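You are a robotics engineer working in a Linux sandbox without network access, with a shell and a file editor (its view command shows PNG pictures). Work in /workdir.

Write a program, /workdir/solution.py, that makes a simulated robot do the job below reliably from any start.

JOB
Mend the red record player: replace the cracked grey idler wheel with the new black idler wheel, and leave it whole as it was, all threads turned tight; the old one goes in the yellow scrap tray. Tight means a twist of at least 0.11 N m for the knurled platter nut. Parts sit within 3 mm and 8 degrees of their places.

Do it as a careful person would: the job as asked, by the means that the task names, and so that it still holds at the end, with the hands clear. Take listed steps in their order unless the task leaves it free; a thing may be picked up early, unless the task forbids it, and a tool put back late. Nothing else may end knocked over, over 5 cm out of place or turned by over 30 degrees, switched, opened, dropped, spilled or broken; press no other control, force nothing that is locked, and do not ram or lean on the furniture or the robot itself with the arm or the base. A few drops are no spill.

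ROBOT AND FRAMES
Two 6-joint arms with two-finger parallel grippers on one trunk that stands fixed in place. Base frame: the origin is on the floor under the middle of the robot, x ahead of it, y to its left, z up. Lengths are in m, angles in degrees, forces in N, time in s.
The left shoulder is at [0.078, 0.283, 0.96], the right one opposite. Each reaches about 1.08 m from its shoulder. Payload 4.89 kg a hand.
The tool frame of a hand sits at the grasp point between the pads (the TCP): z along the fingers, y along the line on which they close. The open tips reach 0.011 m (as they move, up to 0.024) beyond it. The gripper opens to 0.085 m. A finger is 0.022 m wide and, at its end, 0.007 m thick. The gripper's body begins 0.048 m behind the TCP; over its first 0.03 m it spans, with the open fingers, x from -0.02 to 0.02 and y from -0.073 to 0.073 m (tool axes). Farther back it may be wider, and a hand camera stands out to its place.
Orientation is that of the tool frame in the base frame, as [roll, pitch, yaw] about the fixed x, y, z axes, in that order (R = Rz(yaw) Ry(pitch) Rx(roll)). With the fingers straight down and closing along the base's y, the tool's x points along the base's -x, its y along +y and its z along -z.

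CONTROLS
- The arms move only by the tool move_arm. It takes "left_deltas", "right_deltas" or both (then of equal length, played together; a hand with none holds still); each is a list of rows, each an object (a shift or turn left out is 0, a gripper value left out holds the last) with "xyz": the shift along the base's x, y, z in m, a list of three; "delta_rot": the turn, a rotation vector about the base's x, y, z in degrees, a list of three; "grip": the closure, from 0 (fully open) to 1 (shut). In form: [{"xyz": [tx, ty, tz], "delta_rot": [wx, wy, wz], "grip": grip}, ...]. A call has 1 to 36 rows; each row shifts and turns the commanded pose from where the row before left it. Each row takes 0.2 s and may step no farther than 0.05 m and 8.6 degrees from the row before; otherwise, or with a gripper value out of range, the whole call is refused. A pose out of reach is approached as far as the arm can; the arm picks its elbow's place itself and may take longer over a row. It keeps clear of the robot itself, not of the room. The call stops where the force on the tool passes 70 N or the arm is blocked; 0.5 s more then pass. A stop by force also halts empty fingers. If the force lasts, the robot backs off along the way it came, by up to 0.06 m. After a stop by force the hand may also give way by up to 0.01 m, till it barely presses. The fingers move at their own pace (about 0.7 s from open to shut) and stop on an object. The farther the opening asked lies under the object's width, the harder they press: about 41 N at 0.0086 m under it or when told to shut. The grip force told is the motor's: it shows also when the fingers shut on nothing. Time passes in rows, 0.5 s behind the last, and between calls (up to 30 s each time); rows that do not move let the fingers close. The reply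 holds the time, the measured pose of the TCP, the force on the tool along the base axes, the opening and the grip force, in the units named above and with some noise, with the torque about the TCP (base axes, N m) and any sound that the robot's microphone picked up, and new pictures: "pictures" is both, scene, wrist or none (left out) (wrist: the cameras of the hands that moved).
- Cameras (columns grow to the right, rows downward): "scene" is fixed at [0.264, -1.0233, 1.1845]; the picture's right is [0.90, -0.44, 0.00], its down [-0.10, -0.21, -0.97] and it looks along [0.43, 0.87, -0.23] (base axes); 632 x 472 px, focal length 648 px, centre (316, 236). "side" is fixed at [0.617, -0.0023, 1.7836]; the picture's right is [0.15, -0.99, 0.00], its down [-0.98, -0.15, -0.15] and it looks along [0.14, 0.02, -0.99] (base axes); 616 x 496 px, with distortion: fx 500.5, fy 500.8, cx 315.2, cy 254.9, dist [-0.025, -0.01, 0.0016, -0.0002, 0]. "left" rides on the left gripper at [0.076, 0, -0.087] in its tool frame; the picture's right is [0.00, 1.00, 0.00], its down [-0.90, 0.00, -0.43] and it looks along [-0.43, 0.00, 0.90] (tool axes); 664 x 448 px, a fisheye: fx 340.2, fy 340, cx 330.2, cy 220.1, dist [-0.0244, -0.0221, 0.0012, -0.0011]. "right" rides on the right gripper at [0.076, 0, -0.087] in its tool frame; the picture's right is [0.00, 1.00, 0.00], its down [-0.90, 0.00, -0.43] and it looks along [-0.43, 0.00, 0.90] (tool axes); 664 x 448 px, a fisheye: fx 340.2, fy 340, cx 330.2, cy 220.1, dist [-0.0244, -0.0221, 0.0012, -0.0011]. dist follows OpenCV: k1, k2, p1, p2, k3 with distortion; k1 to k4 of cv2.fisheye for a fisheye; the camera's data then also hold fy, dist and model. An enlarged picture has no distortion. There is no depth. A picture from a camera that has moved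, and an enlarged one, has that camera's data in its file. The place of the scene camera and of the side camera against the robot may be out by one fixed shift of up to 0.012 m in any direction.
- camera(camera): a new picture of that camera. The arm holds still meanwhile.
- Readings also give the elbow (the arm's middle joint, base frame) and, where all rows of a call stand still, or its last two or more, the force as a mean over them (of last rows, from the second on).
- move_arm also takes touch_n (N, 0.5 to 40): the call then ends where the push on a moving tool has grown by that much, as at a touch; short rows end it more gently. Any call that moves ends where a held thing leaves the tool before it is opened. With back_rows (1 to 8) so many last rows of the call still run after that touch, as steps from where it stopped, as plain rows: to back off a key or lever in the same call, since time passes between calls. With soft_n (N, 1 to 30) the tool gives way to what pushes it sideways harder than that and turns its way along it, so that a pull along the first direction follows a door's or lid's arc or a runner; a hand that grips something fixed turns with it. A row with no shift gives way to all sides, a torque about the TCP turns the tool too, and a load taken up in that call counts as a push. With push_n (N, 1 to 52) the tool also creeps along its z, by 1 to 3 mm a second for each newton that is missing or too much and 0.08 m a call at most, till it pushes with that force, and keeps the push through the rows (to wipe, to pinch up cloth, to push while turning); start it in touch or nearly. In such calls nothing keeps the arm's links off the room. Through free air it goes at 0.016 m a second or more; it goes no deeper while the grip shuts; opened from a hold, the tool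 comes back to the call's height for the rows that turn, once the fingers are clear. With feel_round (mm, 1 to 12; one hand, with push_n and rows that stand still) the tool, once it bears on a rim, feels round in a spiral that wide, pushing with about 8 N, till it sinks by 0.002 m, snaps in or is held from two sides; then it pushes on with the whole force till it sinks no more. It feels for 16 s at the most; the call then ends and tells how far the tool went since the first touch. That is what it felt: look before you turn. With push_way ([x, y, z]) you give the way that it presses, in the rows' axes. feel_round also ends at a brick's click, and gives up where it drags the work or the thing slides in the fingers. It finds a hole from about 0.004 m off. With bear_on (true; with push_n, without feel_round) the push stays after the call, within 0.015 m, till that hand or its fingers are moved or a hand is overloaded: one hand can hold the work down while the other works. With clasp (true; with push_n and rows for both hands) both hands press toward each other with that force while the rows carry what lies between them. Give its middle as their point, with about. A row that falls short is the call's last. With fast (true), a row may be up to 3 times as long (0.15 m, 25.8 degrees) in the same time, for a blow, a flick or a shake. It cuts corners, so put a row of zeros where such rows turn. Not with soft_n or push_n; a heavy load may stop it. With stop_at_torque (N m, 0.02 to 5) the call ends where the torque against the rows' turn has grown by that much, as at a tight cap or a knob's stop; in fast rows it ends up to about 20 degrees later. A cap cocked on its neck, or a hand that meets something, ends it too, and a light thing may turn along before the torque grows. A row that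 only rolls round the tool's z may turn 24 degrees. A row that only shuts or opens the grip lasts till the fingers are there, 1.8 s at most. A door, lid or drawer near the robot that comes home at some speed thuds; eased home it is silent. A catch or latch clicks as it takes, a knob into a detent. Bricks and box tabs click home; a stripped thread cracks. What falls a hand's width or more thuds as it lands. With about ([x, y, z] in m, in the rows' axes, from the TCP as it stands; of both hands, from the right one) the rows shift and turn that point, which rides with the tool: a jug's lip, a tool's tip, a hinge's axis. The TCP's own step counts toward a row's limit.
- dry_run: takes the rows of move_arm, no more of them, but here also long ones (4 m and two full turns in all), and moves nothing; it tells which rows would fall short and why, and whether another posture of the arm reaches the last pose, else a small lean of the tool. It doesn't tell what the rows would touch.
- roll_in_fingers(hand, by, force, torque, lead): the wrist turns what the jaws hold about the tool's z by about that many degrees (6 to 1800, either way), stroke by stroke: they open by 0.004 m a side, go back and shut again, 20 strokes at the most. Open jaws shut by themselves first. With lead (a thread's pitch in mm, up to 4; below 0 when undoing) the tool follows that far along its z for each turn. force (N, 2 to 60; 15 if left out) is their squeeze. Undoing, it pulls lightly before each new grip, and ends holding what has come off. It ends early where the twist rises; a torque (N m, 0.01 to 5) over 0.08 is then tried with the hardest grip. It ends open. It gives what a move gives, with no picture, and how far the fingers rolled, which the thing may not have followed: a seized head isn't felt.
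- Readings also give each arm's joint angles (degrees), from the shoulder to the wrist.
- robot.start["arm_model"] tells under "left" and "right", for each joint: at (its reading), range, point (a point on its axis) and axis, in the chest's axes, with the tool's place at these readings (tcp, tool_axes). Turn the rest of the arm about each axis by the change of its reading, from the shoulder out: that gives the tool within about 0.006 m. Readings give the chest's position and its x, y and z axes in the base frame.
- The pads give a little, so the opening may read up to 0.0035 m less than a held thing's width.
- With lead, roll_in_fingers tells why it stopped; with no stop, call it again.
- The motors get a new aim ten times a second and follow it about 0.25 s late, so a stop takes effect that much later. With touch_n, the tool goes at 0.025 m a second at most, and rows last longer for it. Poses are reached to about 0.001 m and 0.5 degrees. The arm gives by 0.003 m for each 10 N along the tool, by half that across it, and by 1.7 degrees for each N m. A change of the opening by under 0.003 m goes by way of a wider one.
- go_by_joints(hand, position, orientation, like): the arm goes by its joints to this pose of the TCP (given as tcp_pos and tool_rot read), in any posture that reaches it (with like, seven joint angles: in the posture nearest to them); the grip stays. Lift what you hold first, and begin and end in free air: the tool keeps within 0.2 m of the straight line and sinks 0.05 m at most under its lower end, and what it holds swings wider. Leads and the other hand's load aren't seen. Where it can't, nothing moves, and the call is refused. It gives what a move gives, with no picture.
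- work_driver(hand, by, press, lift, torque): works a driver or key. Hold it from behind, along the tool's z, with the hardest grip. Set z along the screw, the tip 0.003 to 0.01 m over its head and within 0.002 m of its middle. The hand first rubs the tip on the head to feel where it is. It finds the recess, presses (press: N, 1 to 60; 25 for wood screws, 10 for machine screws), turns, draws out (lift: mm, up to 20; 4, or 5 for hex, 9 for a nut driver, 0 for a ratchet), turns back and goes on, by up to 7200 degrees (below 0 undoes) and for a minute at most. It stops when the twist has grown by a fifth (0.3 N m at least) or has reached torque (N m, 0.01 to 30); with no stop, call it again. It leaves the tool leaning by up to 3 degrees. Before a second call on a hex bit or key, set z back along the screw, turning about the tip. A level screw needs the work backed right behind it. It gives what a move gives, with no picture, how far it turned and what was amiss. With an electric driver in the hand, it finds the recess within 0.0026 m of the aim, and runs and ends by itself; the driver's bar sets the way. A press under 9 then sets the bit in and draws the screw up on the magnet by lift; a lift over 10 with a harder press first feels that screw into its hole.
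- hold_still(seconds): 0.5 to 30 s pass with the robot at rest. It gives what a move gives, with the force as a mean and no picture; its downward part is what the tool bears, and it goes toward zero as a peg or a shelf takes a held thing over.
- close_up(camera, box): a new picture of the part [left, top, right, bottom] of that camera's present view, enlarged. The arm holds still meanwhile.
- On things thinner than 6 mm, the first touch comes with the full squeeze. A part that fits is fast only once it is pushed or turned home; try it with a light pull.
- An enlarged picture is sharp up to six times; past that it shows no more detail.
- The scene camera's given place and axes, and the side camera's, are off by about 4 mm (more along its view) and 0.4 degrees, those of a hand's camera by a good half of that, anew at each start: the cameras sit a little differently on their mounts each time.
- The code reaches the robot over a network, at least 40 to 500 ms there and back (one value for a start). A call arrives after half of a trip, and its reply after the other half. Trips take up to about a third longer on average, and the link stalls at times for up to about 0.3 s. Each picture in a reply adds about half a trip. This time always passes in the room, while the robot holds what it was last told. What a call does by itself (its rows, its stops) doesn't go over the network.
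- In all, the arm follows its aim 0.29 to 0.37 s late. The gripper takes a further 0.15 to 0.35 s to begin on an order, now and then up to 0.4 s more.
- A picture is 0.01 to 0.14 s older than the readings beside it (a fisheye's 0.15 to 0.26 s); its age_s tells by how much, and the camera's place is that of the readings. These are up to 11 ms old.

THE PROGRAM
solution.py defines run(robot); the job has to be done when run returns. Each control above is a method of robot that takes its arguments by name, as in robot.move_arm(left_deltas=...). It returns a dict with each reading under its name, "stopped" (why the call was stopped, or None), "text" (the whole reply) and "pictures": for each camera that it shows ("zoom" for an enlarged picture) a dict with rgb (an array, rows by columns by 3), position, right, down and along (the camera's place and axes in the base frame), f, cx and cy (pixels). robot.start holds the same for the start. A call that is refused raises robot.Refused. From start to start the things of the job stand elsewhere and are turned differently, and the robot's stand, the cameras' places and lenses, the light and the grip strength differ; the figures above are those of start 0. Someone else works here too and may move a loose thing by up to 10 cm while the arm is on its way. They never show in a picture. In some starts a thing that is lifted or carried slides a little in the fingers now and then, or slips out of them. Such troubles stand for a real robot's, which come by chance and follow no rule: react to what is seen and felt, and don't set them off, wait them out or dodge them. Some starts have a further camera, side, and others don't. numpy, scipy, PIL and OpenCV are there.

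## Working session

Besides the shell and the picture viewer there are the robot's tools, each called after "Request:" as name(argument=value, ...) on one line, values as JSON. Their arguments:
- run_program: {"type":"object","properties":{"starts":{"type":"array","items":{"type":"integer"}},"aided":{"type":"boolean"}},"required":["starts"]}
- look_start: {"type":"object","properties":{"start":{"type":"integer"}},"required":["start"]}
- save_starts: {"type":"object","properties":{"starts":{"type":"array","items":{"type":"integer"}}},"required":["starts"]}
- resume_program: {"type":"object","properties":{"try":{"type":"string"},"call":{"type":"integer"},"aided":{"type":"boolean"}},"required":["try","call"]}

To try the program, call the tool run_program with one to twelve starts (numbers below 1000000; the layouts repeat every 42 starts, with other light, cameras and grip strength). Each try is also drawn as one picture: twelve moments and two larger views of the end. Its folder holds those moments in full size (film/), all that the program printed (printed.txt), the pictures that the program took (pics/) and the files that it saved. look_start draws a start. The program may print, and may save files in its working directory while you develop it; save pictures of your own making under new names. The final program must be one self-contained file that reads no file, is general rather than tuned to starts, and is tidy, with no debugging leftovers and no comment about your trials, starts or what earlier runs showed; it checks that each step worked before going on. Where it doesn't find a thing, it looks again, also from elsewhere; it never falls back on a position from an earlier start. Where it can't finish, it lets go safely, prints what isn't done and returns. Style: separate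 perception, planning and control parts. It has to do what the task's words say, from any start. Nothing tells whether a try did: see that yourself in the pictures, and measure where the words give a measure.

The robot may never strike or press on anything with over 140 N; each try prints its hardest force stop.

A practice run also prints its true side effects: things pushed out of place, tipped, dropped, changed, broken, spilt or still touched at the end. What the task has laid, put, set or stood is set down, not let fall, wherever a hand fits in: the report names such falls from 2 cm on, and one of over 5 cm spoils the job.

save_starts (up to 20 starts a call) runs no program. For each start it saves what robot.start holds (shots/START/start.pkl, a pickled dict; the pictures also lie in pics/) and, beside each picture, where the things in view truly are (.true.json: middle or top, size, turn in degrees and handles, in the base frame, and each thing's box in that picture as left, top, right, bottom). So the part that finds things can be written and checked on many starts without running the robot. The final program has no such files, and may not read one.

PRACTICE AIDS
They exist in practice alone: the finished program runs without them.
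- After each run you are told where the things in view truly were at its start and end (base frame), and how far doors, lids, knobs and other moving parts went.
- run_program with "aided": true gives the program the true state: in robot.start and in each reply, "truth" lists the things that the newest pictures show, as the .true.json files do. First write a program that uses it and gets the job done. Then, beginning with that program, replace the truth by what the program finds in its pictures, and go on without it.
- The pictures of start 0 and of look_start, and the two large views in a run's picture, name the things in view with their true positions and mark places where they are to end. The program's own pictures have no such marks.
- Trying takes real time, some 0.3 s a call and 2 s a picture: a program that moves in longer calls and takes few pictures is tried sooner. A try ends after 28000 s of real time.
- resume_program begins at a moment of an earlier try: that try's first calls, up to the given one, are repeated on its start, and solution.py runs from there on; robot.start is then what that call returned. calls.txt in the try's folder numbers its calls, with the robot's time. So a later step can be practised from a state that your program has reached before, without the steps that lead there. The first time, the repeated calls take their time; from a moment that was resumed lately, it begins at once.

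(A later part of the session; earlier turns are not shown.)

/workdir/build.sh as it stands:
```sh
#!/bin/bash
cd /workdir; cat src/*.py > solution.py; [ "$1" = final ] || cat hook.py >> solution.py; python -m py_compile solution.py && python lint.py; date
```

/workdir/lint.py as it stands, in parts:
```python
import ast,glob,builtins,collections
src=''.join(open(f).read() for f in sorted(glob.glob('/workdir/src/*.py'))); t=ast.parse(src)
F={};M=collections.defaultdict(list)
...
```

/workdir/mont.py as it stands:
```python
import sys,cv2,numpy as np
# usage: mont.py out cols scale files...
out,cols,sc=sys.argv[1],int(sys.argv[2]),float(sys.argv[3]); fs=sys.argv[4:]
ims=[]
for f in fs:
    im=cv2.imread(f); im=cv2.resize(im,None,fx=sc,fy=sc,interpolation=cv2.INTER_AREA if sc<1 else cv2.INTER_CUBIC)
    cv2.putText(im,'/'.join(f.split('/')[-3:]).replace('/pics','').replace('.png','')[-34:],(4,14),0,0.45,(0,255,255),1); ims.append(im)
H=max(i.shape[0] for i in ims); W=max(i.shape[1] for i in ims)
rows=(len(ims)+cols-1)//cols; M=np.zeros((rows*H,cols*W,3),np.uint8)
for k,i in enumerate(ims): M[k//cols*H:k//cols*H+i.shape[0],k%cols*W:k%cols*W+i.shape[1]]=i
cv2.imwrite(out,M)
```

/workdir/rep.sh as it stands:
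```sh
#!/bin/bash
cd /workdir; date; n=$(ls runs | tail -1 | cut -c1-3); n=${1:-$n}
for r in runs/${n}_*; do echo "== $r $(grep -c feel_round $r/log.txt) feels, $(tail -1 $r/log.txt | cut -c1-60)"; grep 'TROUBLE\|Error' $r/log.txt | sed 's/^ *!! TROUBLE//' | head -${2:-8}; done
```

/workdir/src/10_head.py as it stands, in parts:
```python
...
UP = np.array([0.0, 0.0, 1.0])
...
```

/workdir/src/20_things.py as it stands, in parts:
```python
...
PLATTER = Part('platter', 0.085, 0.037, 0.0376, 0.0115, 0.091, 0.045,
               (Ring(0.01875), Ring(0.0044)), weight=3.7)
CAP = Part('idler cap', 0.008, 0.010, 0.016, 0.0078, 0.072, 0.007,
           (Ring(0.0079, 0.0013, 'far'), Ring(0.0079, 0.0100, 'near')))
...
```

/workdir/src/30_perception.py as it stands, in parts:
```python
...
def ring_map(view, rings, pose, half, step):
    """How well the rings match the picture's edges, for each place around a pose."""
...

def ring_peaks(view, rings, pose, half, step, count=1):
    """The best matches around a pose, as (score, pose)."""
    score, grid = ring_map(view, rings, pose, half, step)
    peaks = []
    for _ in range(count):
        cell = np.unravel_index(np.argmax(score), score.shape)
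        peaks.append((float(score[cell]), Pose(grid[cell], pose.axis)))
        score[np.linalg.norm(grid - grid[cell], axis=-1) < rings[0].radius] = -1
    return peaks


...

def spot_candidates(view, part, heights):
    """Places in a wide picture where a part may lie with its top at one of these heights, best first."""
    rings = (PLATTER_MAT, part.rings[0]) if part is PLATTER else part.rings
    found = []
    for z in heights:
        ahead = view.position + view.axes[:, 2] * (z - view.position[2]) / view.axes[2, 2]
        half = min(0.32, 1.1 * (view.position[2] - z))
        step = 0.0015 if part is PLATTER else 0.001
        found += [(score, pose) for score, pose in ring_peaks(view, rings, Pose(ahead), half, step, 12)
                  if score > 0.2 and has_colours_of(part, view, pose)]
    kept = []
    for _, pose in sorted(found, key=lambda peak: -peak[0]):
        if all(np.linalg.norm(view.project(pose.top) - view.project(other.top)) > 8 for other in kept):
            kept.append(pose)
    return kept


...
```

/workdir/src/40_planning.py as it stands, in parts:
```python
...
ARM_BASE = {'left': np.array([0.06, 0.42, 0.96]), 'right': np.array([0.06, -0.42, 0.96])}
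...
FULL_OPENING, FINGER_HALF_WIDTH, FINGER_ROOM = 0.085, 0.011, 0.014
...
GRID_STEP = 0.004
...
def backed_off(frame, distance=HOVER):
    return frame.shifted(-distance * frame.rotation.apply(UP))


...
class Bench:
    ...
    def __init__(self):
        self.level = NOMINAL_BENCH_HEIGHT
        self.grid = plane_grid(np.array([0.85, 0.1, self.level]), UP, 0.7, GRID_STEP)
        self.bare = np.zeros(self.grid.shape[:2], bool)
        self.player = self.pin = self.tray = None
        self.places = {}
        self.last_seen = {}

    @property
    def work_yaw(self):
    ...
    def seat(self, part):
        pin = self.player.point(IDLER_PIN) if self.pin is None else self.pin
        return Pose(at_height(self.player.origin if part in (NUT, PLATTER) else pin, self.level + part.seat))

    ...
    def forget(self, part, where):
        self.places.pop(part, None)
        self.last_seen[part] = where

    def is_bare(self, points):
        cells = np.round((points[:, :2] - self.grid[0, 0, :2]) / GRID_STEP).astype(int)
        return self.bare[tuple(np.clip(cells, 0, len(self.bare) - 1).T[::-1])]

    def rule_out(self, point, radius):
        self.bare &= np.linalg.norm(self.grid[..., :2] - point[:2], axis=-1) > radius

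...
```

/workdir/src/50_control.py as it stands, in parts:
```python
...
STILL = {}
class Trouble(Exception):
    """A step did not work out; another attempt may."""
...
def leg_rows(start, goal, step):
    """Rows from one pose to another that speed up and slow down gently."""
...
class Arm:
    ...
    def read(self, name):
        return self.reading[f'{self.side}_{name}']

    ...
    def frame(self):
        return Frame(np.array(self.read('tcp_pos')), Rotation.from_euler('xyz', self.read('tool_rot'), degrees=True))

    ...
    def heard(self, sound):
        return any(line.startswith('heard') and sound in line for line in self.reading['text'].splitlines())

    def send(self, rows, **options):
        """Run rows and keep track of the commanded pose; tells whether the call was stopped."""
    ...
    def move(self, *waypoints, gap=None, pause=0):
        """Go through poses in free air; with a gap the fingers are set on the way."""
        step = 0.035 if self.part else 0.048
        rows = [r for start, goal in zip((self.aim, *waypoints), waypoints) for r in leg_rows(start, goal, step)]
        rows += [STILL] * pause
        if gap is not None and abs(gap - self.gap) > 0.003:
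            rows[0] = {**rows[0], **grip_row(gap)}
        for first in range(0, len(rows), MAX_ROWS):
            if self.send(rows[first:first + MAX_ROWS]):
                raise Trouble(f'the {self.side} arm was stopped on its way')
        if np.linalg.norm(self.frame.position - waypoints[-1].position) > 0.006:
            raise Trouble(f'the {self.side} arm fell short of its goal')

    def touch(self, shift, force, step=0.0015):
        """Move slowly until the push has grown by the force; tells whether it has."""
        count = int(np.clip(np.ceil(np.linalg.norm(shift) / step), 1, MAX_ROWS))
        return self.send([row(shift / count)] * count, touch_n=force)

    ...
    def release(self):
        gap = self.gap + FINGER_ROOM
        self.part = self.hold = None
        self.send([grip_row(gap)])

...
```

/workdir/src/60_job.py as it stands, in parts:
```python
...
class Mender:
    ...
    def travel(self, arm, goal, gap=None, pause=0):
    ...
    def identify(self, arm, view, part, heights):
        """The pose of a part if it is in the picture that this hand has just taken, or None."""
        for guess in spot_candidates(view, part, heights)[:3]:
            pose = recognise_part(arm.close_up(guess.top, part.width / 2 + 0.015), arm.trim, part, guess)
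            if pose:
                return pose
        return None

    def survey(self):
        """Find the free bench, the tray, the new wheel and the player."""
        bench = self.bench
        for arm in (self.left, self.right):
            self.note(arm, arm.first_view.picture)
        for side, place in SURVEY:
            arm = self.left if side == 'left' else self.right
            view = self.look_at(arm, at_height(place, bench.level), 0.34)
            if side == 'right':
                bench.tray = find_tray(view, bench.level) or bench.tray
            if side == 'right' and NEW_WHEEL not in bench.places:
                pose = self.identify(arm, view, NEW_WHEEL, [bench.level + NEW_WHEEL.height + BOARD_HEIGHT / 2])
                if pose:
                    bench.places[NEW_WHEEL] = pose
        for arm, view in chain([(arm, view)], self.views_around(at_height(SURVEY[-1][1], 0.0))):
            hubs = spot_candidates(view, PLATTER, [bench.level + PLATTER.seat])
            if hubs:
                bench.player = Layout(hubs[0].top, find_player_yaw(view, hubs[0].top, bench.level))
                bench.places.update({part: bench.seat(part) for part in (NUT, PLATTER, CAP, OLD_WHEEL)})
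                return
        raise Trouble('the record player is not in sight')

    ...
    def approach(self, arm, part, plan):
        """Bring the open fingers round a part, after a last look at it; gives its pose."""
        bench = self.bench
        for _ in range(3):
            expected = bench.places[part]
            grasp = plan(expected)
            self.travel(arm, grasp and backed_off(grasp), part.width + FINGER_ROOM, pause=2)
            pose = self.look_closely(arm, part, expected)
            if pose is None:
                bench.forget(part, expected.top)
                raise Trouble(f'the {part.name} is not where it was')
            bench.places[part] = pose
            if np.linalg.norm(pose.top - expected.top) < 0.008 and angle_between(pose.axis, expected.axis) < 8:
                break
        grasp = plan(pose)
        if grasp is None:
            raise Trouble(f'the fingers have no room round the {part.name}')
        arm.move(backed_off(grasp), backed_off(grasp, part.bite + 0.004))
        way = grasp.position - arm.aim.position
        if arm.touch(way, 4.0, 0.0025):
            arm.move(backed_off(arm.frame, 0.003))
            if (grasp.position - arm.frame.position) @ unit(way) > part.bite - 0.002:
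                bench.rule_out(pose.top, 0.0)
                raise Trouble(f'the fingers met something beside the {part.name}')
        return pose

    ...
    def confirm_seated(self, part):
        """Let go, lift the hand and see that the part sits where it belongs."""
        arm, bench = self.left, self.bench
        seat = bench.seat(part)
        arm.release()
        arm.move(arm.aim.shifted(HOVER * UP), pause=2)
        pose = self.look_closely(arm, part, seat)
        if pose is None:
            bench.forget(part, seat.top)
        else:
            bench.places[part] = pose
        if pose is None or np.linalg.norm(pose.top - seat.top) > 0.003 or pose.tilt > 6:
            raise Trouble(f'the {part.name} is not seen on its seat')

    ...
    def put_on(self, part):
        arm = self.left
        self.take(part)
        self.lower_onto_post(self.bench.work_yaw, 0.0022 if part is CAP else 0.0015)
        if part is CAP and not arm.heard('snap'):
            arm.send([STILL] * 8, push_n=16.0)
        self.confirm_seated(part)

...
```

```bash
cd /workdir; grep -A40 '#143 ' runs/018_start16/log.txt | grep -v '\. fit' | cut -c1-200 | head -24; grep -A40 '#140 ' runs/018_start5/log.txt | grep -v '\. fit' | cut -c1-200 | head -20; python mont.py m.png 4 0.5 $(ls runs/018_start16/pics/*.png | tail -2) $(ls runs/018_start5/pics/*.png | tail -2)
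```

```text
     #143 t301 r 15  F[ 899.5 -120.2  937.8] y20 t5 f [-0.3, -0.4, 0.2] tz 0.01 gap 84.7  
     #144 camera {'camera': 'right'}
    = look_at .
    > identify right . idler cap [0.7443, 0.7908]
     = spot_candidates [P[1253.3 -304.8  744.3] t0.0, P[1261.3 -361.8  744.3] t0.0, P[834.3 117.2 744.3] t0.0]
     #145 close_up {'camera': 'right', 'box': [101, 303, 161, 363]}
     = recognise_part None
     #146 close_up {'camera': 'right', 'box': [71, 293, 131, 353]}
     = recognise_part P[1259.6 -362.6  744.7] t18.3
    = identify P[1259.6 -362.6  744.7] t18.3
   > pick right idler cap .
    > approach right idler cap .
     !! TROUBLE the right hand has no way to get there @call 146
> free_hands
> put_on idler cap
 > take idler cap
  > bring_within_reach idler cap
   > pick right idler cap .
    > approach right idler cap .
     !! TROUBLE the right hand has no way to get there @call 146
> free_hands
> put_on idler cap
 > take idler cap
  > bring_within_reach idler cap
     #140 t291 l 12  F[580.5 480.5 982.2] y0 t0 f [-1.0, 0.2, -0.3] tz 0.0 gap 30.0  
     #141 t295 r 15  F[ 900.2 -118.7  938.6] y20 t5 f [-0.4, -0.2, -0.8] tz -0.02 gap 85.5  
     #142 camera {'camera': 'right'}
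    = look_at .
    > identify right . idler cap [0.7443, 0.7908]
     = spot_candidates [P[1174.1 -303.1  790.8] t0.0, P[1084.9 -139.   744.3] t0.0, P[1230.9  190.   744.3] t0.0]
     #143 close_up {'camera': 'right', 'box': [84, 291, 144, 351]}
     = recognise_part P[1180.9 -304.5  786.9] t3.3
    = identify P[1180.9 -304.5  786.9] t3.3
   > pick right idler cap .
    > approach right idler cap .
     !! TROUBLE the right hand has no way to get there @call 143
> free_hands
> put_on idler cap
 > take idler cap
  > bring_within_reach idler cap
   > pick right idler cap .
    > approach right idler cap .
     !! TROUBLE the right hand has no way to get there @call 143
> free_hands
```

View /workdir/m.png

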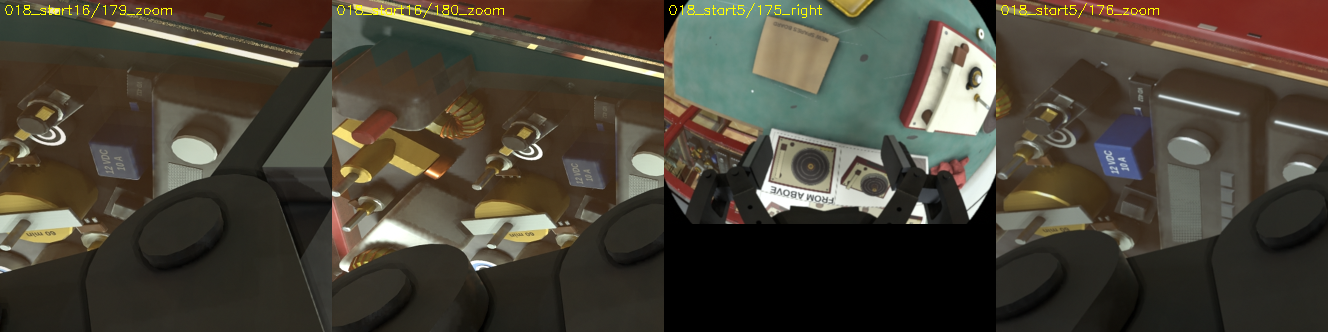

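```bash
cd /workdir; python - <<'EOF'
def sub(f,*pairs):
    p='/workdir/src/'+f; s=open(p).read()
    for a,b in zip(pairs[::2],pairs[1::2]):
        assert s.count(a)==1,(f,a,s.count(a)); s=s.replace(a,b)
    open(p,'w').write(s)
import inspect
open('/workdir/sub.py','w').write('''def sub(f,*pairs):
    p='/workdir/src/'+f; s=open(p).read()
    for a,b in zip(pairs[::2],pairs[1::2]):
        assert s.count(a)==1,(f,a,s.count(a)); s=s.replace(a,b)
    open(p,'w').write(s)
def cut(f,a,b,new):
    p='/workdir/src/'+f; s=open(p).read()
    assert s.count(a)==1,(f,a,s.count(a)); i=s.index(a); j=s.index(b,i+1) if b else len(s)
    open(p,'w').write(s[:i]+new+s[j:])
''')
exec(open('/workdir/sub.py').read())
sub('30_perception.py',
'''def ring_peaks(view, rings, pose, half, step, count=1):
    """The best matches around a pose, as (score, pose)."""
    score, grid = ring_map(view, rings, pose, half, step)
''','''def ring_peaks(view, rings, pose, half, step, count=1, allowed=None):
    """The best matches around a pose, as (score, pose); allowed tells which points may be taken."""
    score, grid = ring_map(view, rings, pose, half, step)
    if allowed:
        score[~allowed(grid)] = -1
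''',
"def spot_candidates(view, part, heights):","def spot_candidates(view, part, heights, allowed):",
"half, step, 12)","half, step, 12, allowed)")
sub('40_planning.py',
'''        self.last_seen = {}
''','''        self.last_seen = {}
        self.false_alarms = []
''',
'''    def is_bare(self, points):
        cells = np.round((points[:, :2] - self.grid[0, 0, :2]) / GRID_STEP).astype(int)
        return self.bare[tuple(np.clip(cells, 0, len(self.bare) - 1).T[::-1])]
''','''    def cells(self, points):
        index = np.clip(np.round((points - self.grid[0, 0]) / GRID_STEP).astype(int), 0, len(self.grid) - 1)
        return index[..., 1], index[..., 0]

    def is_bare(self, points):
        return self.bare[self.cells(points)]

    def may_hold_part(self, points):
        """Which points lie over the bench, within an arm's reach, and have not misled before."""
        solid = cv2.morphologyEx(self.bare.astype(np.uint8), cv2.MORPH_OPEN, np.ones((5, 5), np.uint8))
        outline = np.zeros_like(solid)
        if solid.any():
            cv2.fillConvexPoly(outline, cv2.convexHull(cv2.findNonZero(solid)), 1)

        def distance(point):
            return np.linalg.norm(self.grid[..., :2] - point[:2], axis=-1)

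        allowed = (outline > 0) & (np.minimum(*map(distance, ARM_BASE.values())) < 1.07)
        for point in self.false_alarms:
            allowed &= distance(point) > 0.012
        return allowed[self.cells(points)]
''')
sub('50_control.py',
'''        if np.linalg.norm(self.frame.position - waypoints[-1].position) > 0.006:
            raise Trouble(f'the {self.side} arm fell short of its goal')
''','''        if np.linalg.norm(self.frame.position - waypoints[-1].position) > 0.004:
            self.send(leg_rows(self.aim, waypoints[-1], step) + [STILL] * pause)
        if np.linalg.norm(self.frame.position - waypoints[-1].position) > 0.008:
            raise Trouble(f'the {self.side} arm fell short of its goal')
''')
sub('60_job.py',
"spot_candidates(view, part, heights)[:3]","spot_candidates(view, part, heights, self.bench.may_hold_part)[:3]",
"spot_candidates(view, PLATTER, [bench.level + PLATTER.seat])","spot_candidates(view, PLATTER, [bench.level + PLATTER.seat], bench.may_hold_part)",
'''        seat = bench.seat(part)
        arm.release()
''','''        seat = bench.places[part] = bench.seat(part)
        arm.release()
''',
'''        if part is CAP and not arm.heard('snap'):
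            arm.send([STILL] * 8, push_n=16.0)
''','''        if part is CAP and not any(arm.heard('snap') or arm.touch(-0.012 * UP, force, 0.001) and arm.heard('snap')
                                   for force in (13.0, 22.0)):
            raise Trouble('the idler cap did not snap on')
''',
'''            grasp = plan(expected)
            self.travel(arm, grasp and backed_off(grasp), part.width + FINGER_ROOM, pause=2)
''','''            grasp = plan(expected)
            if grasp is None:
                bench.false_alarms.append(expected.top)
                bench.forget(part, bench.last_seen.get(part, expected.top))
                raise Trouble(f'the {part.name} lies where no hand can take it')
            self.travel(arm, backed_off(grasp), part.width + FINGER_ROOM, pause=2)
''',
'''                bench.rule_out(pose.top, 0.0)
''','')
EOF
./build.sh
```

```text
unused: ['wrap'] long lines: [] lines 1322
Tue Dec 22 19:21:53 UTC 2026
```

Request:
resume_program(try="runs/018_start16", call=1, aided=true)

```text
start 16: the program crashed; ended at 3 s after 0 calls; force stops 0; side effects: none; picture: runs/019_start16/film.png
truly, at the start (base frame, m): red record player middle [0.841, 0.184, 0.78], turned -119.0 degrees; black idler wheel middle [1.006, -0.066, 0.734], turned 141.0 degrees; record platter middle [0.857, 0.212, 0.802], turned -119.0 degrees; knurled platter nut middle [0.857, 0.212, 0.828], turned -119.0 degrees; player scrap top [0.749, -0.146, 0.734], turned -94.0 degrees; yellow scrap tray middle [0.749, -0.146, 0.744], turned -94.0 degrees; new spares board middle [0.884, -0.142, 0.734], turned -91.0 degrees
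truly, at the end (base frame, m): red record player middle [0.841, 0.184, 0.78], turned -119.0 degrees; black idler wheel middle [1.006, -0.066, 0.734], turned 141.0 degrees; record platter middle [0.857, 0.212, 0.802], turned -119.0 degrees; knurled platter nut middle [0.857, 0.212, 0.828], turned -119.0 degrees; player scrap top [0.749, -0.146, 0.734], turned -94.0 degrees; yellow scrap tray middle [0.749, -0.146, 0.744], turned -94.0 degrees; new spares board middle [0.884, -0.142, 0.734], turned -91.0 degrees
Traceback (most recent call last):
  File "solution.py", line 1399, in run
    _run(_Robot(robot))
    ~~~~^^^^^^^^^^^^^^^
  File "solution.py", line 1314, in run
    mender = Mender(robot)
  File "solution.py", line 922, in __init__
    self.left, self.right = Arm(robot, 'left'), Arm(robot, 'right')
                            ~~~^^^^^^^^^^^^^^^
  File "solution.py", line 818, in __init__
    self.first_view = View(robot.start['pictures'][side])
                           ~~~~~~~~~~~~~~~~~~~~~~~^^^^^^
KeyError: 'left'
```

```bash
/workdir/rep.sh
```

```text
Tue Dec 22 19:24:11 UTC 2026
== runs/019_start16 0 feels, 
KeyError: 'left'
```

Request:
run_program(starts=[16,10,2], aided=true)

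```text
start 16: the program ran to its end; ended at 474 s after 218 calls; force stops 0; side effects: none; picture: runs/020_start16/film.png
truly, at the start (base frame, m): red record player middle [0.841, 0.184, 0.78], turned -119.0 degrees; black idler wheel middle [1.006, -0.066, 0.734], turned 141.0 degrees; record platter middle [0.857, 0.212, 0.802], turned -119.0 degrees; knurled platter nut middle [0.857, 0.212, 0.828], turned -119.0 degrees; player scrap top [0.749, -0.146, 0.734], turned -94.0 degrees; yellow scrap tray middle [0.749, -0.146, 0.744], turned -94.0 degrees; new spares board middle [0.884, -0.142, 0.734], turned -91.0 degrees
truly, at the end (base frame, m): red record player middle [0.841, 0.184, 0.78], turned -119.0 degrees; black idler wheel middle [0.8, 0.196, 0.787], turned 147.0 degrees; record platter middle [0.856, 0.213, 0.802], turned -120.0 degrees; knurled platter nut middle [0.856, 0.212, 0.828], turned -136.0 degrees; cracked grey idler wheel middle [0.753, -0.148, 0.738], turned -130.0 degrees; player scrap top [0.749, -0.146, 0.734], turned -94.0 degrees; yellow scrap tray middle [0.749, -0.146, 0.744], turned -94.0 degrees

start 10: the program ran to its end; ended at 87 s after 50 calls; force stops 0; side effects: none; picture: runs/020_start10/film.png
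truly, at the start (base frame, m): red record player middle [0.876, 0.135, 0.78], turned -128.0 degrees; black idler wheel middle [1.015, -0.152, 0.74], turned -88.0 degrees; record platter middle [0.895, 0.161, 0.802], turned -128.0 degrees; knurled platter nut middle [0.895, 0.161, 0.828], turned -128.0 degrees; player scrap top [0.785, -0.146, 0.734], turned -70.0 degrees; yellow scrap tray middle [0.785, -0.146, 0.744], turned -70.0 degrees
truly, at the end (base frame, m): red record player middle [0.876, 0.135, 0.78], turned -128.0 degrees; black idler wheel middle [1.022, -0.149, 0.734], turned -93.0 degrees; record platter middle [0.895, 0.161, 0.802], turned -128.0 degrees; knurled platter nut middle [0.895, 0.161, 0.828], turned -128.0 degrees; player scrap top [0.785, -0.146, 0.734], turned -70.0 degrees; yellow scrap tray middle [0.785, -0.146, 0.744], turned -70.0 degrees
Stopped: the fingers did not shut on the black idler wheel. Not done: bring the black idler wheel near; take off the platter nut; take off the platter; take off the idler cap; lay the grey idler wheel in the scrap tray; put on the black idler wheel; press on the idler cap; put on the platter; start the platter nut on its thread; turn the platter nut tight.

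start 2: the program ran to its end; ended at 428 s after 202 calls; force stops 0; side effects: none; picture: runs/020_start2/film.png
truly, at the start (base frame, m): red record player middle [0.877, 0.137, 0.78], turned -46.0 degrees; black idler wheel middle [0.967, -0.117, 0.734], turned -116.0 degrees; record platter middle [0.855, 0.16, 0.802], turned -46.0 degrees; knurled platter nut middle [0.855, 0.16, 0.828], turned -46.0 degrees; player scrap top [0.767, -0.233, 0.734], turned -113.0 degrees; yellow scrap tray middle [0.767, -0.233, 0.744], turned -113.0 degrees
truly, at the end (base frame, m): red record player middle [0.877, 0.137, 0.78], turned -46.0 degrees; black idler wheel middle [0.854, 0.102, 0.787], turned -109.0 degrees; record platter middle [0.855, 0.16, 0.802], turned -46.0 degrees; white idler cap middle [0.854, 0.102, 0.797], turned -45.0 degrees; knurled platter nut middle [0.855, 0.16, 0.828], turned 106.0 degrees; cracked grey idler wheel middle [0.774, -0.241, 0.738], turned -132.0 degrees; player scrap top [0.767, -0.233, 0.734], turned -113.0 degrees; yellow scrap tray middle [0.767, -0.233, 0.744], turned -113.0 degrees
```

```bash
/workdir/rep.sh
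```

```text
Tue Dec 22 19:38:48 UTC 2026
== runs/020_start10 0 feels, cpu 9.34037549
 the fingers did not shut on the black idler wheel @call 27
 the right arm was stopped on its way @call 28
 the fingers did not shut on the black idler wheel @call 34
 the black idler wheel is not where it was @call 37
 the fingers did not shut on the black idler wheel @call 46
 the right arm was stopped on its way @call 47
== runs/020_start16 2 feels, cpu 11.960971041
 the platter nut slipped out of the fingers @call 76
== runs/020_start2 0 feels, cpu 10.097488153
```

```bash
cd /workdir; grep -v '\. fit' runs/020_start16/log.txt | grep -A70 '> put_on platter' | grep '#\|=\|TROUBLE\|> nip\|> tight' | sed 's/stopped in row/STOP/; s/(left hand): the//' | cut -c1-190 | tail -32; grep -A200 '> tighten_nut' runs/020_start16/log.txt | grep "stop_at\| l 1 \|=" | sed 's/stopped in row/STOP/; s/(left hand): the//' | cut -c1-150 | tail -24; grep -B3 -A3 '#76 ' runs/020_start16/log.txt | cut -c1-200
```

```text
  #163 t346 l 5 {'push_n': 10.0, 'feel_round': 4.0} F[855.6 213.1 831.3] y-30 t0 f [-0.1, -0.1, -3.1] tz -0.02 gap 38.0 STOP 5 (left hand): it sank and bears again, or is held from two sides
  #164 t347 l 3 {'touch_n': 7.7} F[855.6 213.1 831.3] y-30 t0 f [-0.1, -0.7, -2.4] tz 0.01 gap 38.0 STOP 3  force on the tool changed by as much as was asked; the c 
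  #165 t349 l 1  F[855.6 213.1 831.4] y-30 t0 f [0.1, 0.6, 0.5] tz -0.04 gap 52.5  
  #166 t350 l 4  F[855.7 213.2 865.4] y-30 t0 f [0.2, -0.5, 0.3] tz -0.04 gap 52.5  
   #167 close_up {'camera': 'left', 'box': [254, 175, 401, 322]}
   = follow_part P[856.5 213.3 818.9] t1.4
  = look_closely P[855.5 213.9 820.8] t0.0
    #168 t354 l 14  F[930.5 349.3 791.6] y-30 t0 f [0.3, -0.5, 0.5] tz 0.02 gap 39.6  
     #169 close_up {'camera': 'left', 'box': [267, 186, 384, 303]}
     = follow_part P[929.8 349.3 743.3] t0.2
    = look_closely P[930.  349.1 742.8] t0.0
    #170 t356 l 4  F[929.8 348.6 771.3] y-30 t0 f [0.8, -0.1, 0.6] tz -0.03 gap 39.6  
    #171 t358 l 6 {'touch_n': 4.0} F[929.6 348.8 756.4] y-30 t0 f [0.4, -0.5, -0.2] tz -0.02 gap 39.6  
   = approach P[930.  349.1 742.8] t0.0
   #172 t360 l 2  F[929.7 348.8 756.6] y-30 t0 f [0.4, -0.5, 0.2] tz 0.01 gap 25.8  
  #173 t368 l 36  F[856.  211.9 865.8] y144 t0 f [0.1, -0.1, -0.2] tz -0.02 gap 25.8  
   #174 close_up {'camera': 'left', 'box': [260, 224, 393, 357]}
    = follow_part P[854.3 213.3 852. ] t0.4
   = find_held_part P[854.1 213.5 851.6] t0.6
  #175 t369 l 2  F[857.5 212.  859.6] y144 t1 f [-0.4, 0.1, -0.8] tz -0.01 gap 25.8  
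  #176 t371 l 10 {'touch_n': 4.0} F[857.8 211.8 856.5] y144 t1 f [0.1, 0.8, -0.1] tz -0.03 gap 25.8 STOP 5  force on the tool changed by as much as was asked; the c 
 #177 t376 l 24 {'push_n': 5.0, 'stop_at_torque': 0.2} F[857.3 212.9 855.2] y-144 t1 f [-0.9, 3.7, 4.2] tz 0.05 gap 25.8  
 #178 t378 l 2  F[857.3 212.9 855.2] y-144 t1 f [0.4, 4.0, 2.7] tz -0.01 gap 25.8  
 #179 t379 l 6 {'touch_n': 3.0} F[857.3 212.8 855.2] y-144 t1 f [0.3, 3.0, 0.8] tz 0.0 gap 25.8 STOP 4  force on the tool changed by as much as was asked; the c 
> tighten_nut
 #180 t383 l 14  F[857.6 212.  855.8] y144 t1 f [0.1, -0.3, 0.3] tz 0.03 gap 35.7  
 #181 t385 l 2  F[855.8 211.4 854.7] y144 t0 f [-0.1, -0.2, -0.5] tz 0.0 gap 35.7  
 #182 t386 l 2  F[856.6 212.4 854.8] y144 t0 f [0.0, -0.2, 0.2] tz 0.02 gap 25.8  
 #183 t390 l 14 {'stop_at_torque': 0.1} F[856.3 212.4 853.7] y-144 t0 f [3.9, 0.9, 0.5] tz 0.01 gap 25.8  
 #184 t394 l 14  F[856.  212.4 854.9] y144 t0 f [0.2, 0.0, 0.4] tz -0.04 gap 35.8  
 #185 t395 l 2  F[854.8 213.1 854.4] y144 t0 f [0.0, 0.0, 0.2] tz -0.01 gap 35.8  
 #186 t396 l 2  F[855.  213.3 854.5] y144 t0 f [0.8, 1.1, 0.3] tz 0.03 gap 26.0  
 #183 t390 l 14 {'stop_at_torque': 0.1} F[856.3 212.4 853.7] y-144 t0 f [3.9, 0.9, 0.5] tz 0.01 gap 25.8  
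 #187 t400 l 14 {'stop_at_torque': 0.1} F[856.1 212.1 853.2] y-144 t0 f [3.4, -0.3, 0.1] tz 0.01 gap 24.8  
 #191 t410 l 14 {'stop_at_torque': 0.1} F[856.1 212.2 852.3] y-144 t0 f [2.0, -3.4, 0.3] tz 0.01 gap 24.8  
 #195 t420 l 14 {'stop_at_torque': 0.1} F[855.5 211.7 851.3] y-144 t0 f [1.8, -3.8, -0.2] tz 0.04 gap 24.6  
 #199 t435 l 36 {'stop_at_torque': 0.1} F[855.3 211.5 850.3] y-144 t0 f [-0.3, -5.1, 0.5] tz 0.02 gap 24.8  
 #203 t450 l 36 {'stop_at_torque': 0.1} F[855.5 211.9 849.5] y-144 t0 f [-1.2, -4.7, 0.0] tz 0.01 gap 24.6  
 #207 t461 l 36 {'stop_at_torque': 0.1} F[857.3 212.8 848.7] y23 t0 f [0.5, -0.6, 0.3] tz -0.13 gap 24.8 STOP 17  torque grew by the amount asked; the
  #208 t462 l 1  F[857.4 212.8 848.7] y22 t0 f [-0.3, -0.2, 0.0] tz 0.14 gap 24.8  
  #209 t463 l 1  F[857.4 212.7 848.7] y19 t0 f [-0.2, -1.1, -0.6] tz 0.14 gap 24.8  
  #210 t464 l 1  F[857.4 212.7 848.7] y17 t0 f [-0.3, 0.5, 0.3] tz 0.17 gap 24.8  
  #211 t465 l 1  F[857.5 212.6 848.7] y14 t0 f [1.1, -0.6, 0.3] tz 0.2 gap 24.8  
  #212 t466 l 1  F[857.5 212.6 848.7] y12 t0 f [0.1, 0.2, 0.1] tz 0.2 gap 24.8  
  #213 t467 l 1  F[857.5 212.5 848.7] y10 t0 f [0.0, 0.0, 0.6] tz 0.22 gap 24.8  
  #214 t468 l 1  F[857.5 212.4 848.7] y7 t0 f [-0.2, 0.3, -0.6] tz 0.24 gap 24.8  
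 = nip_up True
  #215 t469 l 1  F[857.5 212.5 848.7] y7 t0 f [0.3, -0.8, -0.3] tz 0.02 gap 39.1  
   = follow_part P[855.2 213.3 835.5] t0.5
  = look_closely P[855.6 213.3 834.8] t0.0
   #75 t167 l 4 {'touch_n': 25.0} F[855.5 213.9 879.9] y144 t0 f [0.4, 0.5, 0.2] tz -0.02 gap 24.8  
 > park left
  > set_down left F[930. 348. 757.] y-30 t0
   #76 t171 l 33  F[885.  268.5 874.3] y73 t0 f [-0.2, 0.5, -0.2] tz 0.04 gap 0.2 stopped in row 13 (left hand): the held thing left the tool; the commanded pose is now the 
   !! TROUBLE the platter nut slipped out of the fingers @call 76
> free_hands
 #77 t172 l 2  F[884.9 268.6 894.2] y73 t0 f [-0.3, 0.2, -0.5] tz -0.02 gap 0.2  
```

```bash
cd /workdir; grep -v '\. fit' runs/020_start10/log.txt | grep -A46 '> bring_within_reach black' | head -48 | sed 's/stopped in row/STOP/; s/(right hand): the//' | cut -c1-170; ls runs/020_start10/pics | grep png | tr '\n' ' '
```

```text
> bring_within_reach black idler wheel
 > pick right black idler wheel .
  > approach right black idler wheel .
   #22 t43 l 23  F[581.1 481.1 979.8] y0 t0 f [0.4, 0.1, -0.8] tz 0.0 gap 39.8  
   #23 t47 r 17  F[ 998.7 -160.3  804.5] y14 t18 f [0.2, -0.4, -0.9] tz -0.01 gap 58.4  
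   > look_closely right black idler wheel P[1010.2 -151.7  753.3] t14.0
    #24 close_up {'camera': 'right', 'box': [254, 156, 408, 310]}
       T black idler wheel [1.015, -0.152, 0.74] [0.729, 0.75]
    = follow_part P[1010.4 -152.9  751. ] t13.9
   = look_closely P[1008.8 -153.5  752.8] t13.9
   #25 t49 r 4  F[1002.8 -157.9  782. ] y14 t18 f [0.4, 0.4, 0.7] tz -0.01 gap 58.0  
   #26 t51 r 5 {'touch_n': 4.0} F[1007.  -155.4  769.9] y14 t18 f [-1.0, 0.1, 0.4] tz 0.03 gap 58.0  
  = approach P[1008.8 -153.5  752.8] t13.9
  #27 t52 r 2  F[1007.2 -155.9  772.6] y14 t18 f [0.7, -0.1, 4.8] tz 0.0 gap 0.0  
  !! TROUBLE the fingers did not shut on the black idler wheel @call 27
> free_hands
 #28 t53 r 2  F[1006.3 -155.1  778.3] y14 t18 f [-0.1, -0.2, -0.8] tz -0.06 gap 0.0 STOP 2  held thing left the tool; the commanded pose is now the 
 !! TROUBLE the right arm was stopped on its way @call 28
> free_hands
 #29 t55 r 2  F[1006.  -155.1  800.2] y14 t18 f [0.1, 0.4, 0.5] tz 0.01 gap 0.0  
> bring_within_reach black idler wheel
 > pick right black idler wheel .
  > approach right black idler wheel .
   #30 t56 r 4  F[ 996.6 -161.8  804. ] y14 t18 f [-0.3, 0.1, 0.1] tz 0.03 gap 57.8  
   > look_closely right black idler wheel P[1008.8 -153.5  752.8] t13.9
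    #31 close_up {'camera': 'right', 'box': [253, 156, 408, 311]}
       T black idler wheel [1.018, -0.147, 0.739] [0.729, 0.749]
    = follow_part P[1013.1 -148.5  750.8] t12.7
   = look_closely P[1011.5 -149.1  752.4] t12.7
   #32 t59 r 4  F[1006.3 -153.2  782.1] y15 t19 f [0.2, 0.4, 0.3] tz 0.02 gap 57.8  
   #33 t60 r 5 {'touch_n': 4.0} F[1008.9 -151.7  770.9] y15 t19 f [-0.7, -0.8, -0.6] tz 0.0 gap 57.8  
  = approach P[1011.5 -149.1  752.4] t12.7
  #34 t62 r 2  F[1009.2 -151.5  770.4] y15 t19 f [-0.3, 0.5, -0.2] tz 0.0 gap 0.1  
  !! TROUBLE the fingers did not shut on the black idler wheel @call 34
> free_hands
 #35 t64 r 2  F[1008.6 -150.5  790.8] y15 t19 f [0.3, -0.1, -0.4] tz -0.03 gap 0.1  
> bring_within_reach black idler wheel
 > pick right black idler wheel .
  > approach right black idler wheel .
   #36 t66 r 4  F[ 999.1 -157.   803.1] y15 t19 f [-0.7, 0.0, 0.4] tz -0.03 gap 58.3  
   > look_closely right black idler wheel P[1011.5 -149.1  752.4] t12.7
    #37 close_up {'camera': 'right', 'box': [253, 155, 408, 310]}
       T black idler wheel [1.022, -0.149, 0.734] [0.73, 0.739]
    = follow_part None
   !! TROUBLE the black idler wheel is not where it was @call 37
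> free_hands
 #38 t67 r 2  F[ 999.  -157.   823.9] y15 t19 f [0.1, 0.0, 0.5] tz 0.04 gap 58.3  
> bring_within_reach black idler wheel
000_left.png 000_right.png 000_scene.png 000_side.png 004_right.png 005_zoom.png 007_right.png 010_left.png 014_left.png 016_zoom.png 022_zoom.png 024_zoom.png 027_zoom.png 031_zoom.png 040_zoom.png 048_zoom.png 051_right.png 052_zoom.png 055_zoom.png 
```

```bash
cd /workdir && ls && wc -l src/*.py && cat src/10_head.py src/20_things.py
```

```text
__pycache__
build.sh
dev0.py
dev1.py
dev2.py
e.py
hook.py
lint.py
m.png
m_scene.png
mont.py
ov.py
pics
rep.sh
runs
shots
solution.py
src
start0
sub.py
t_coarse.py
t_fine.py
t_plan.py
truth.py
xlib.py
   56 src/10_head.py
  103 src/20_things.py
  316 src/30_perception.py
  294 src/40_planning.py
  133 src/50_control.py
  420 src/60_job.py
 1322 total
"""Replace the idler wheel of the red record player.

The left hand does the repair: nut off, platter off, cap off, worn wheel into the
scrap tray, new wheel on, then cap, platter and nut back. The right hand brings the
new wheel within its reach. The file has four parts: what is known about the things,
perception, planning and control; the job itself comes last.
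"""
from dataclasses import dataclass, field, replace
from itertools import chain

import cv2
import numpy as np
from scipy.optimize import least_squares
from scipy.spatial.transform import Rotation

UP = np.array([0.0, 0.0, 1.0])


def unit(v):
    return np.asarray(v, float) / np.linalg.norm(v)


def at_height(point, z):
    return np.array([point[0], point[1], z])


def heading(degrees):
    return np.array([np.cos(np.radians(degrees)), np.sin(np.radians(degrees)), 0.0])


def leaning(direction, degrees):
    """The vertical, tipped back so that fingers set against it point out along the direction."""
    return UP * np.cos(np.radians(degrees)) - heading(direction) * np.sin(np.radians(degrees))


def bearing(v):
    return float(np.degrees(np.arctan2(v[1], v[0])))


def wrap(degrees):
    return (degrees + 180.0) % 360.0 - 180.0


def angle_between(a, b):
    return float(np.degrees(np.arccos(np.clip(unit(a) @ unit(b), -1.0, 1.0))))


def flat_distance(a, b):
    return float(np.hypot(a[0] - b[0], a[1] - b[1]))


def across(axis):
    """Two unit vectors square to the axis and to each other."""
    u = unit(np.cross([0.0, 1.0, 0.0] if abs(axis[1]) < 0.9 else [1.0, 0.0, 0.0], axis))
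    return u, np.cross(axis, u)


# =============================================================================
# The things: sizes in metres, heights above the bench
# =============================================================================

@dataclass(frozen=True)
class Ring:
    """A circular edge of a part. side tells which half of it a camera sees well."""
    radius: float
    depth: float = 0.0
    side: str = 'all'


@dataclass(frozen=True)
class Part:
    name: str
    radius: float
    height: float
    width: float    # between the pads
    bite: float     # how far below its top the fingertips go
    seat: float     # height of its top when it is mounted
    entry: float    # how far above its seat it meets the pin or spindle
    rings: tuple
    weight: float = 0.0


NUT = Part('platter nut', 0.013, 0.013, 0.0255, 0.0100, 0.105, 0.008,
           (Ring(0.0124), Ring(0.0044)))
PLATTER = Part('platter', 0.085, 0.037, 0.0376, 0.0115, 0.091, 0.045,
               (Ring(0.01875), Ring(0.0044)), weight=3.7)
CAP = Part('idler cap', 0.008, 0.010, 0.016, 0.0078, 0.072, 0.007,
           (Ring(0.0079, 0.0013, 'far'), Ring(0.0079, 0.0100, 'near')))
OLD_WHEEL = Part('grey idler wheel', 0.022, 0.009, 0.044, 0.0080, 0.061, 0.017,
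                 (Ring(0.0159), Ring(0.0044), Ring(0.0218, 0.0003, 'far')))
NEW_WHEEL = replace(OLD_WHEEL, name='black idler wheel', rings=(Ring(0.01555), *OLD_WHEEL.rings[1:]))

PLATTER_MAT = Ring(0.0825, 0.0137)
THREAD_PITCH = 0.00125
NOMINAL_BENCH_HEIGHT = 0.73
BOARD_HEIGHT = 0.009
TRAY_HALF, TRAY_HEIGHT, TRAY_FLOOR = np.array([0.065, 0.055]), 0.028, 0.004

# The player, in axes along its edges that start at the spindle.
DECK_HEIGHT = 0.046
DECK_CENTRE, DECK_HALF = np.array([0.0325, 0.0]), np.array([0.1285, 0.100])
IDLER_PIN = np.array([0.042, -0.042])
PLAYER_BLOCKS = (  # centre, half sizes, rounding, top
    ((0.032, 0.0), (0.135, 0.108), 0.0, DECK_HEIGHT),   # case
    ((0.126, 0.005), (0.016, 0.082), 0.0, 0.100),       # tone arm
    ((0.098, -0.082), (0.0, 0.0), 0.012, 0.058),        # speed knob
    ((0.047, -0.0165), (0.0, 0.0), 0.003, 0.063),       # motor shaft
    ((0.042, -0.042), (0.0, 0.0), 0.003, 0.068),        # idler pin
    ((0.0, 0.0), (0.0, 0.0), 0.009, 0.056),             # spindle collar
    ((0.0, 0.0), (0.0, 0.0), 0.004, 0.100),             # spindle
)


@dataclass
class Pose:
    """Where a round part is: the middle of its top face and that face's normal."""
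    top: np.ndarray
    axis: np.ndarray = field(default_factory=UP.copy)

    @property
    def tilt(self):
        return angle_between(self.axis, UP)

    def shifted(self, by):
        return Pose(self.top + by, self.axis)


@dataclass
class Frame:
    """A pose of the tool."""
    position: np.ndarray
    rotation: Rotation

    def shifted(self, by):
        return Frame(self.position + by, self.rotation)

    def to_base(self, pose):
        return Pose(self.position + self.rotation.apply(pose.top), self.rotation.apply(pose.axis))

    def to_tool(self, pose):
        back = self.rotation.inv()
        return Pose(back.apply(pose.top - self.position), back.apply(pose.axis))


@dataclass
class Layout:
    """Axes on the bench: those of the player or of the tray."""
    origin: np.ndarray
    yaw: float

    def point(self, local, z=0.0):
        local = np.asarray(local, float)
        flat = local[..., :1] * heading(self.yaw) + local[..., 1:] * heading(self.yaw + 90)
        return at_height(self.origin, z) + flat

    def local(self, points):
        offset = np.asarray(points)[..., :2] - self.origin[:2]
        return offset @ np.array([heading(self.yaw)[:2], heading(self.yaw + 90)[:2]]).T
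```

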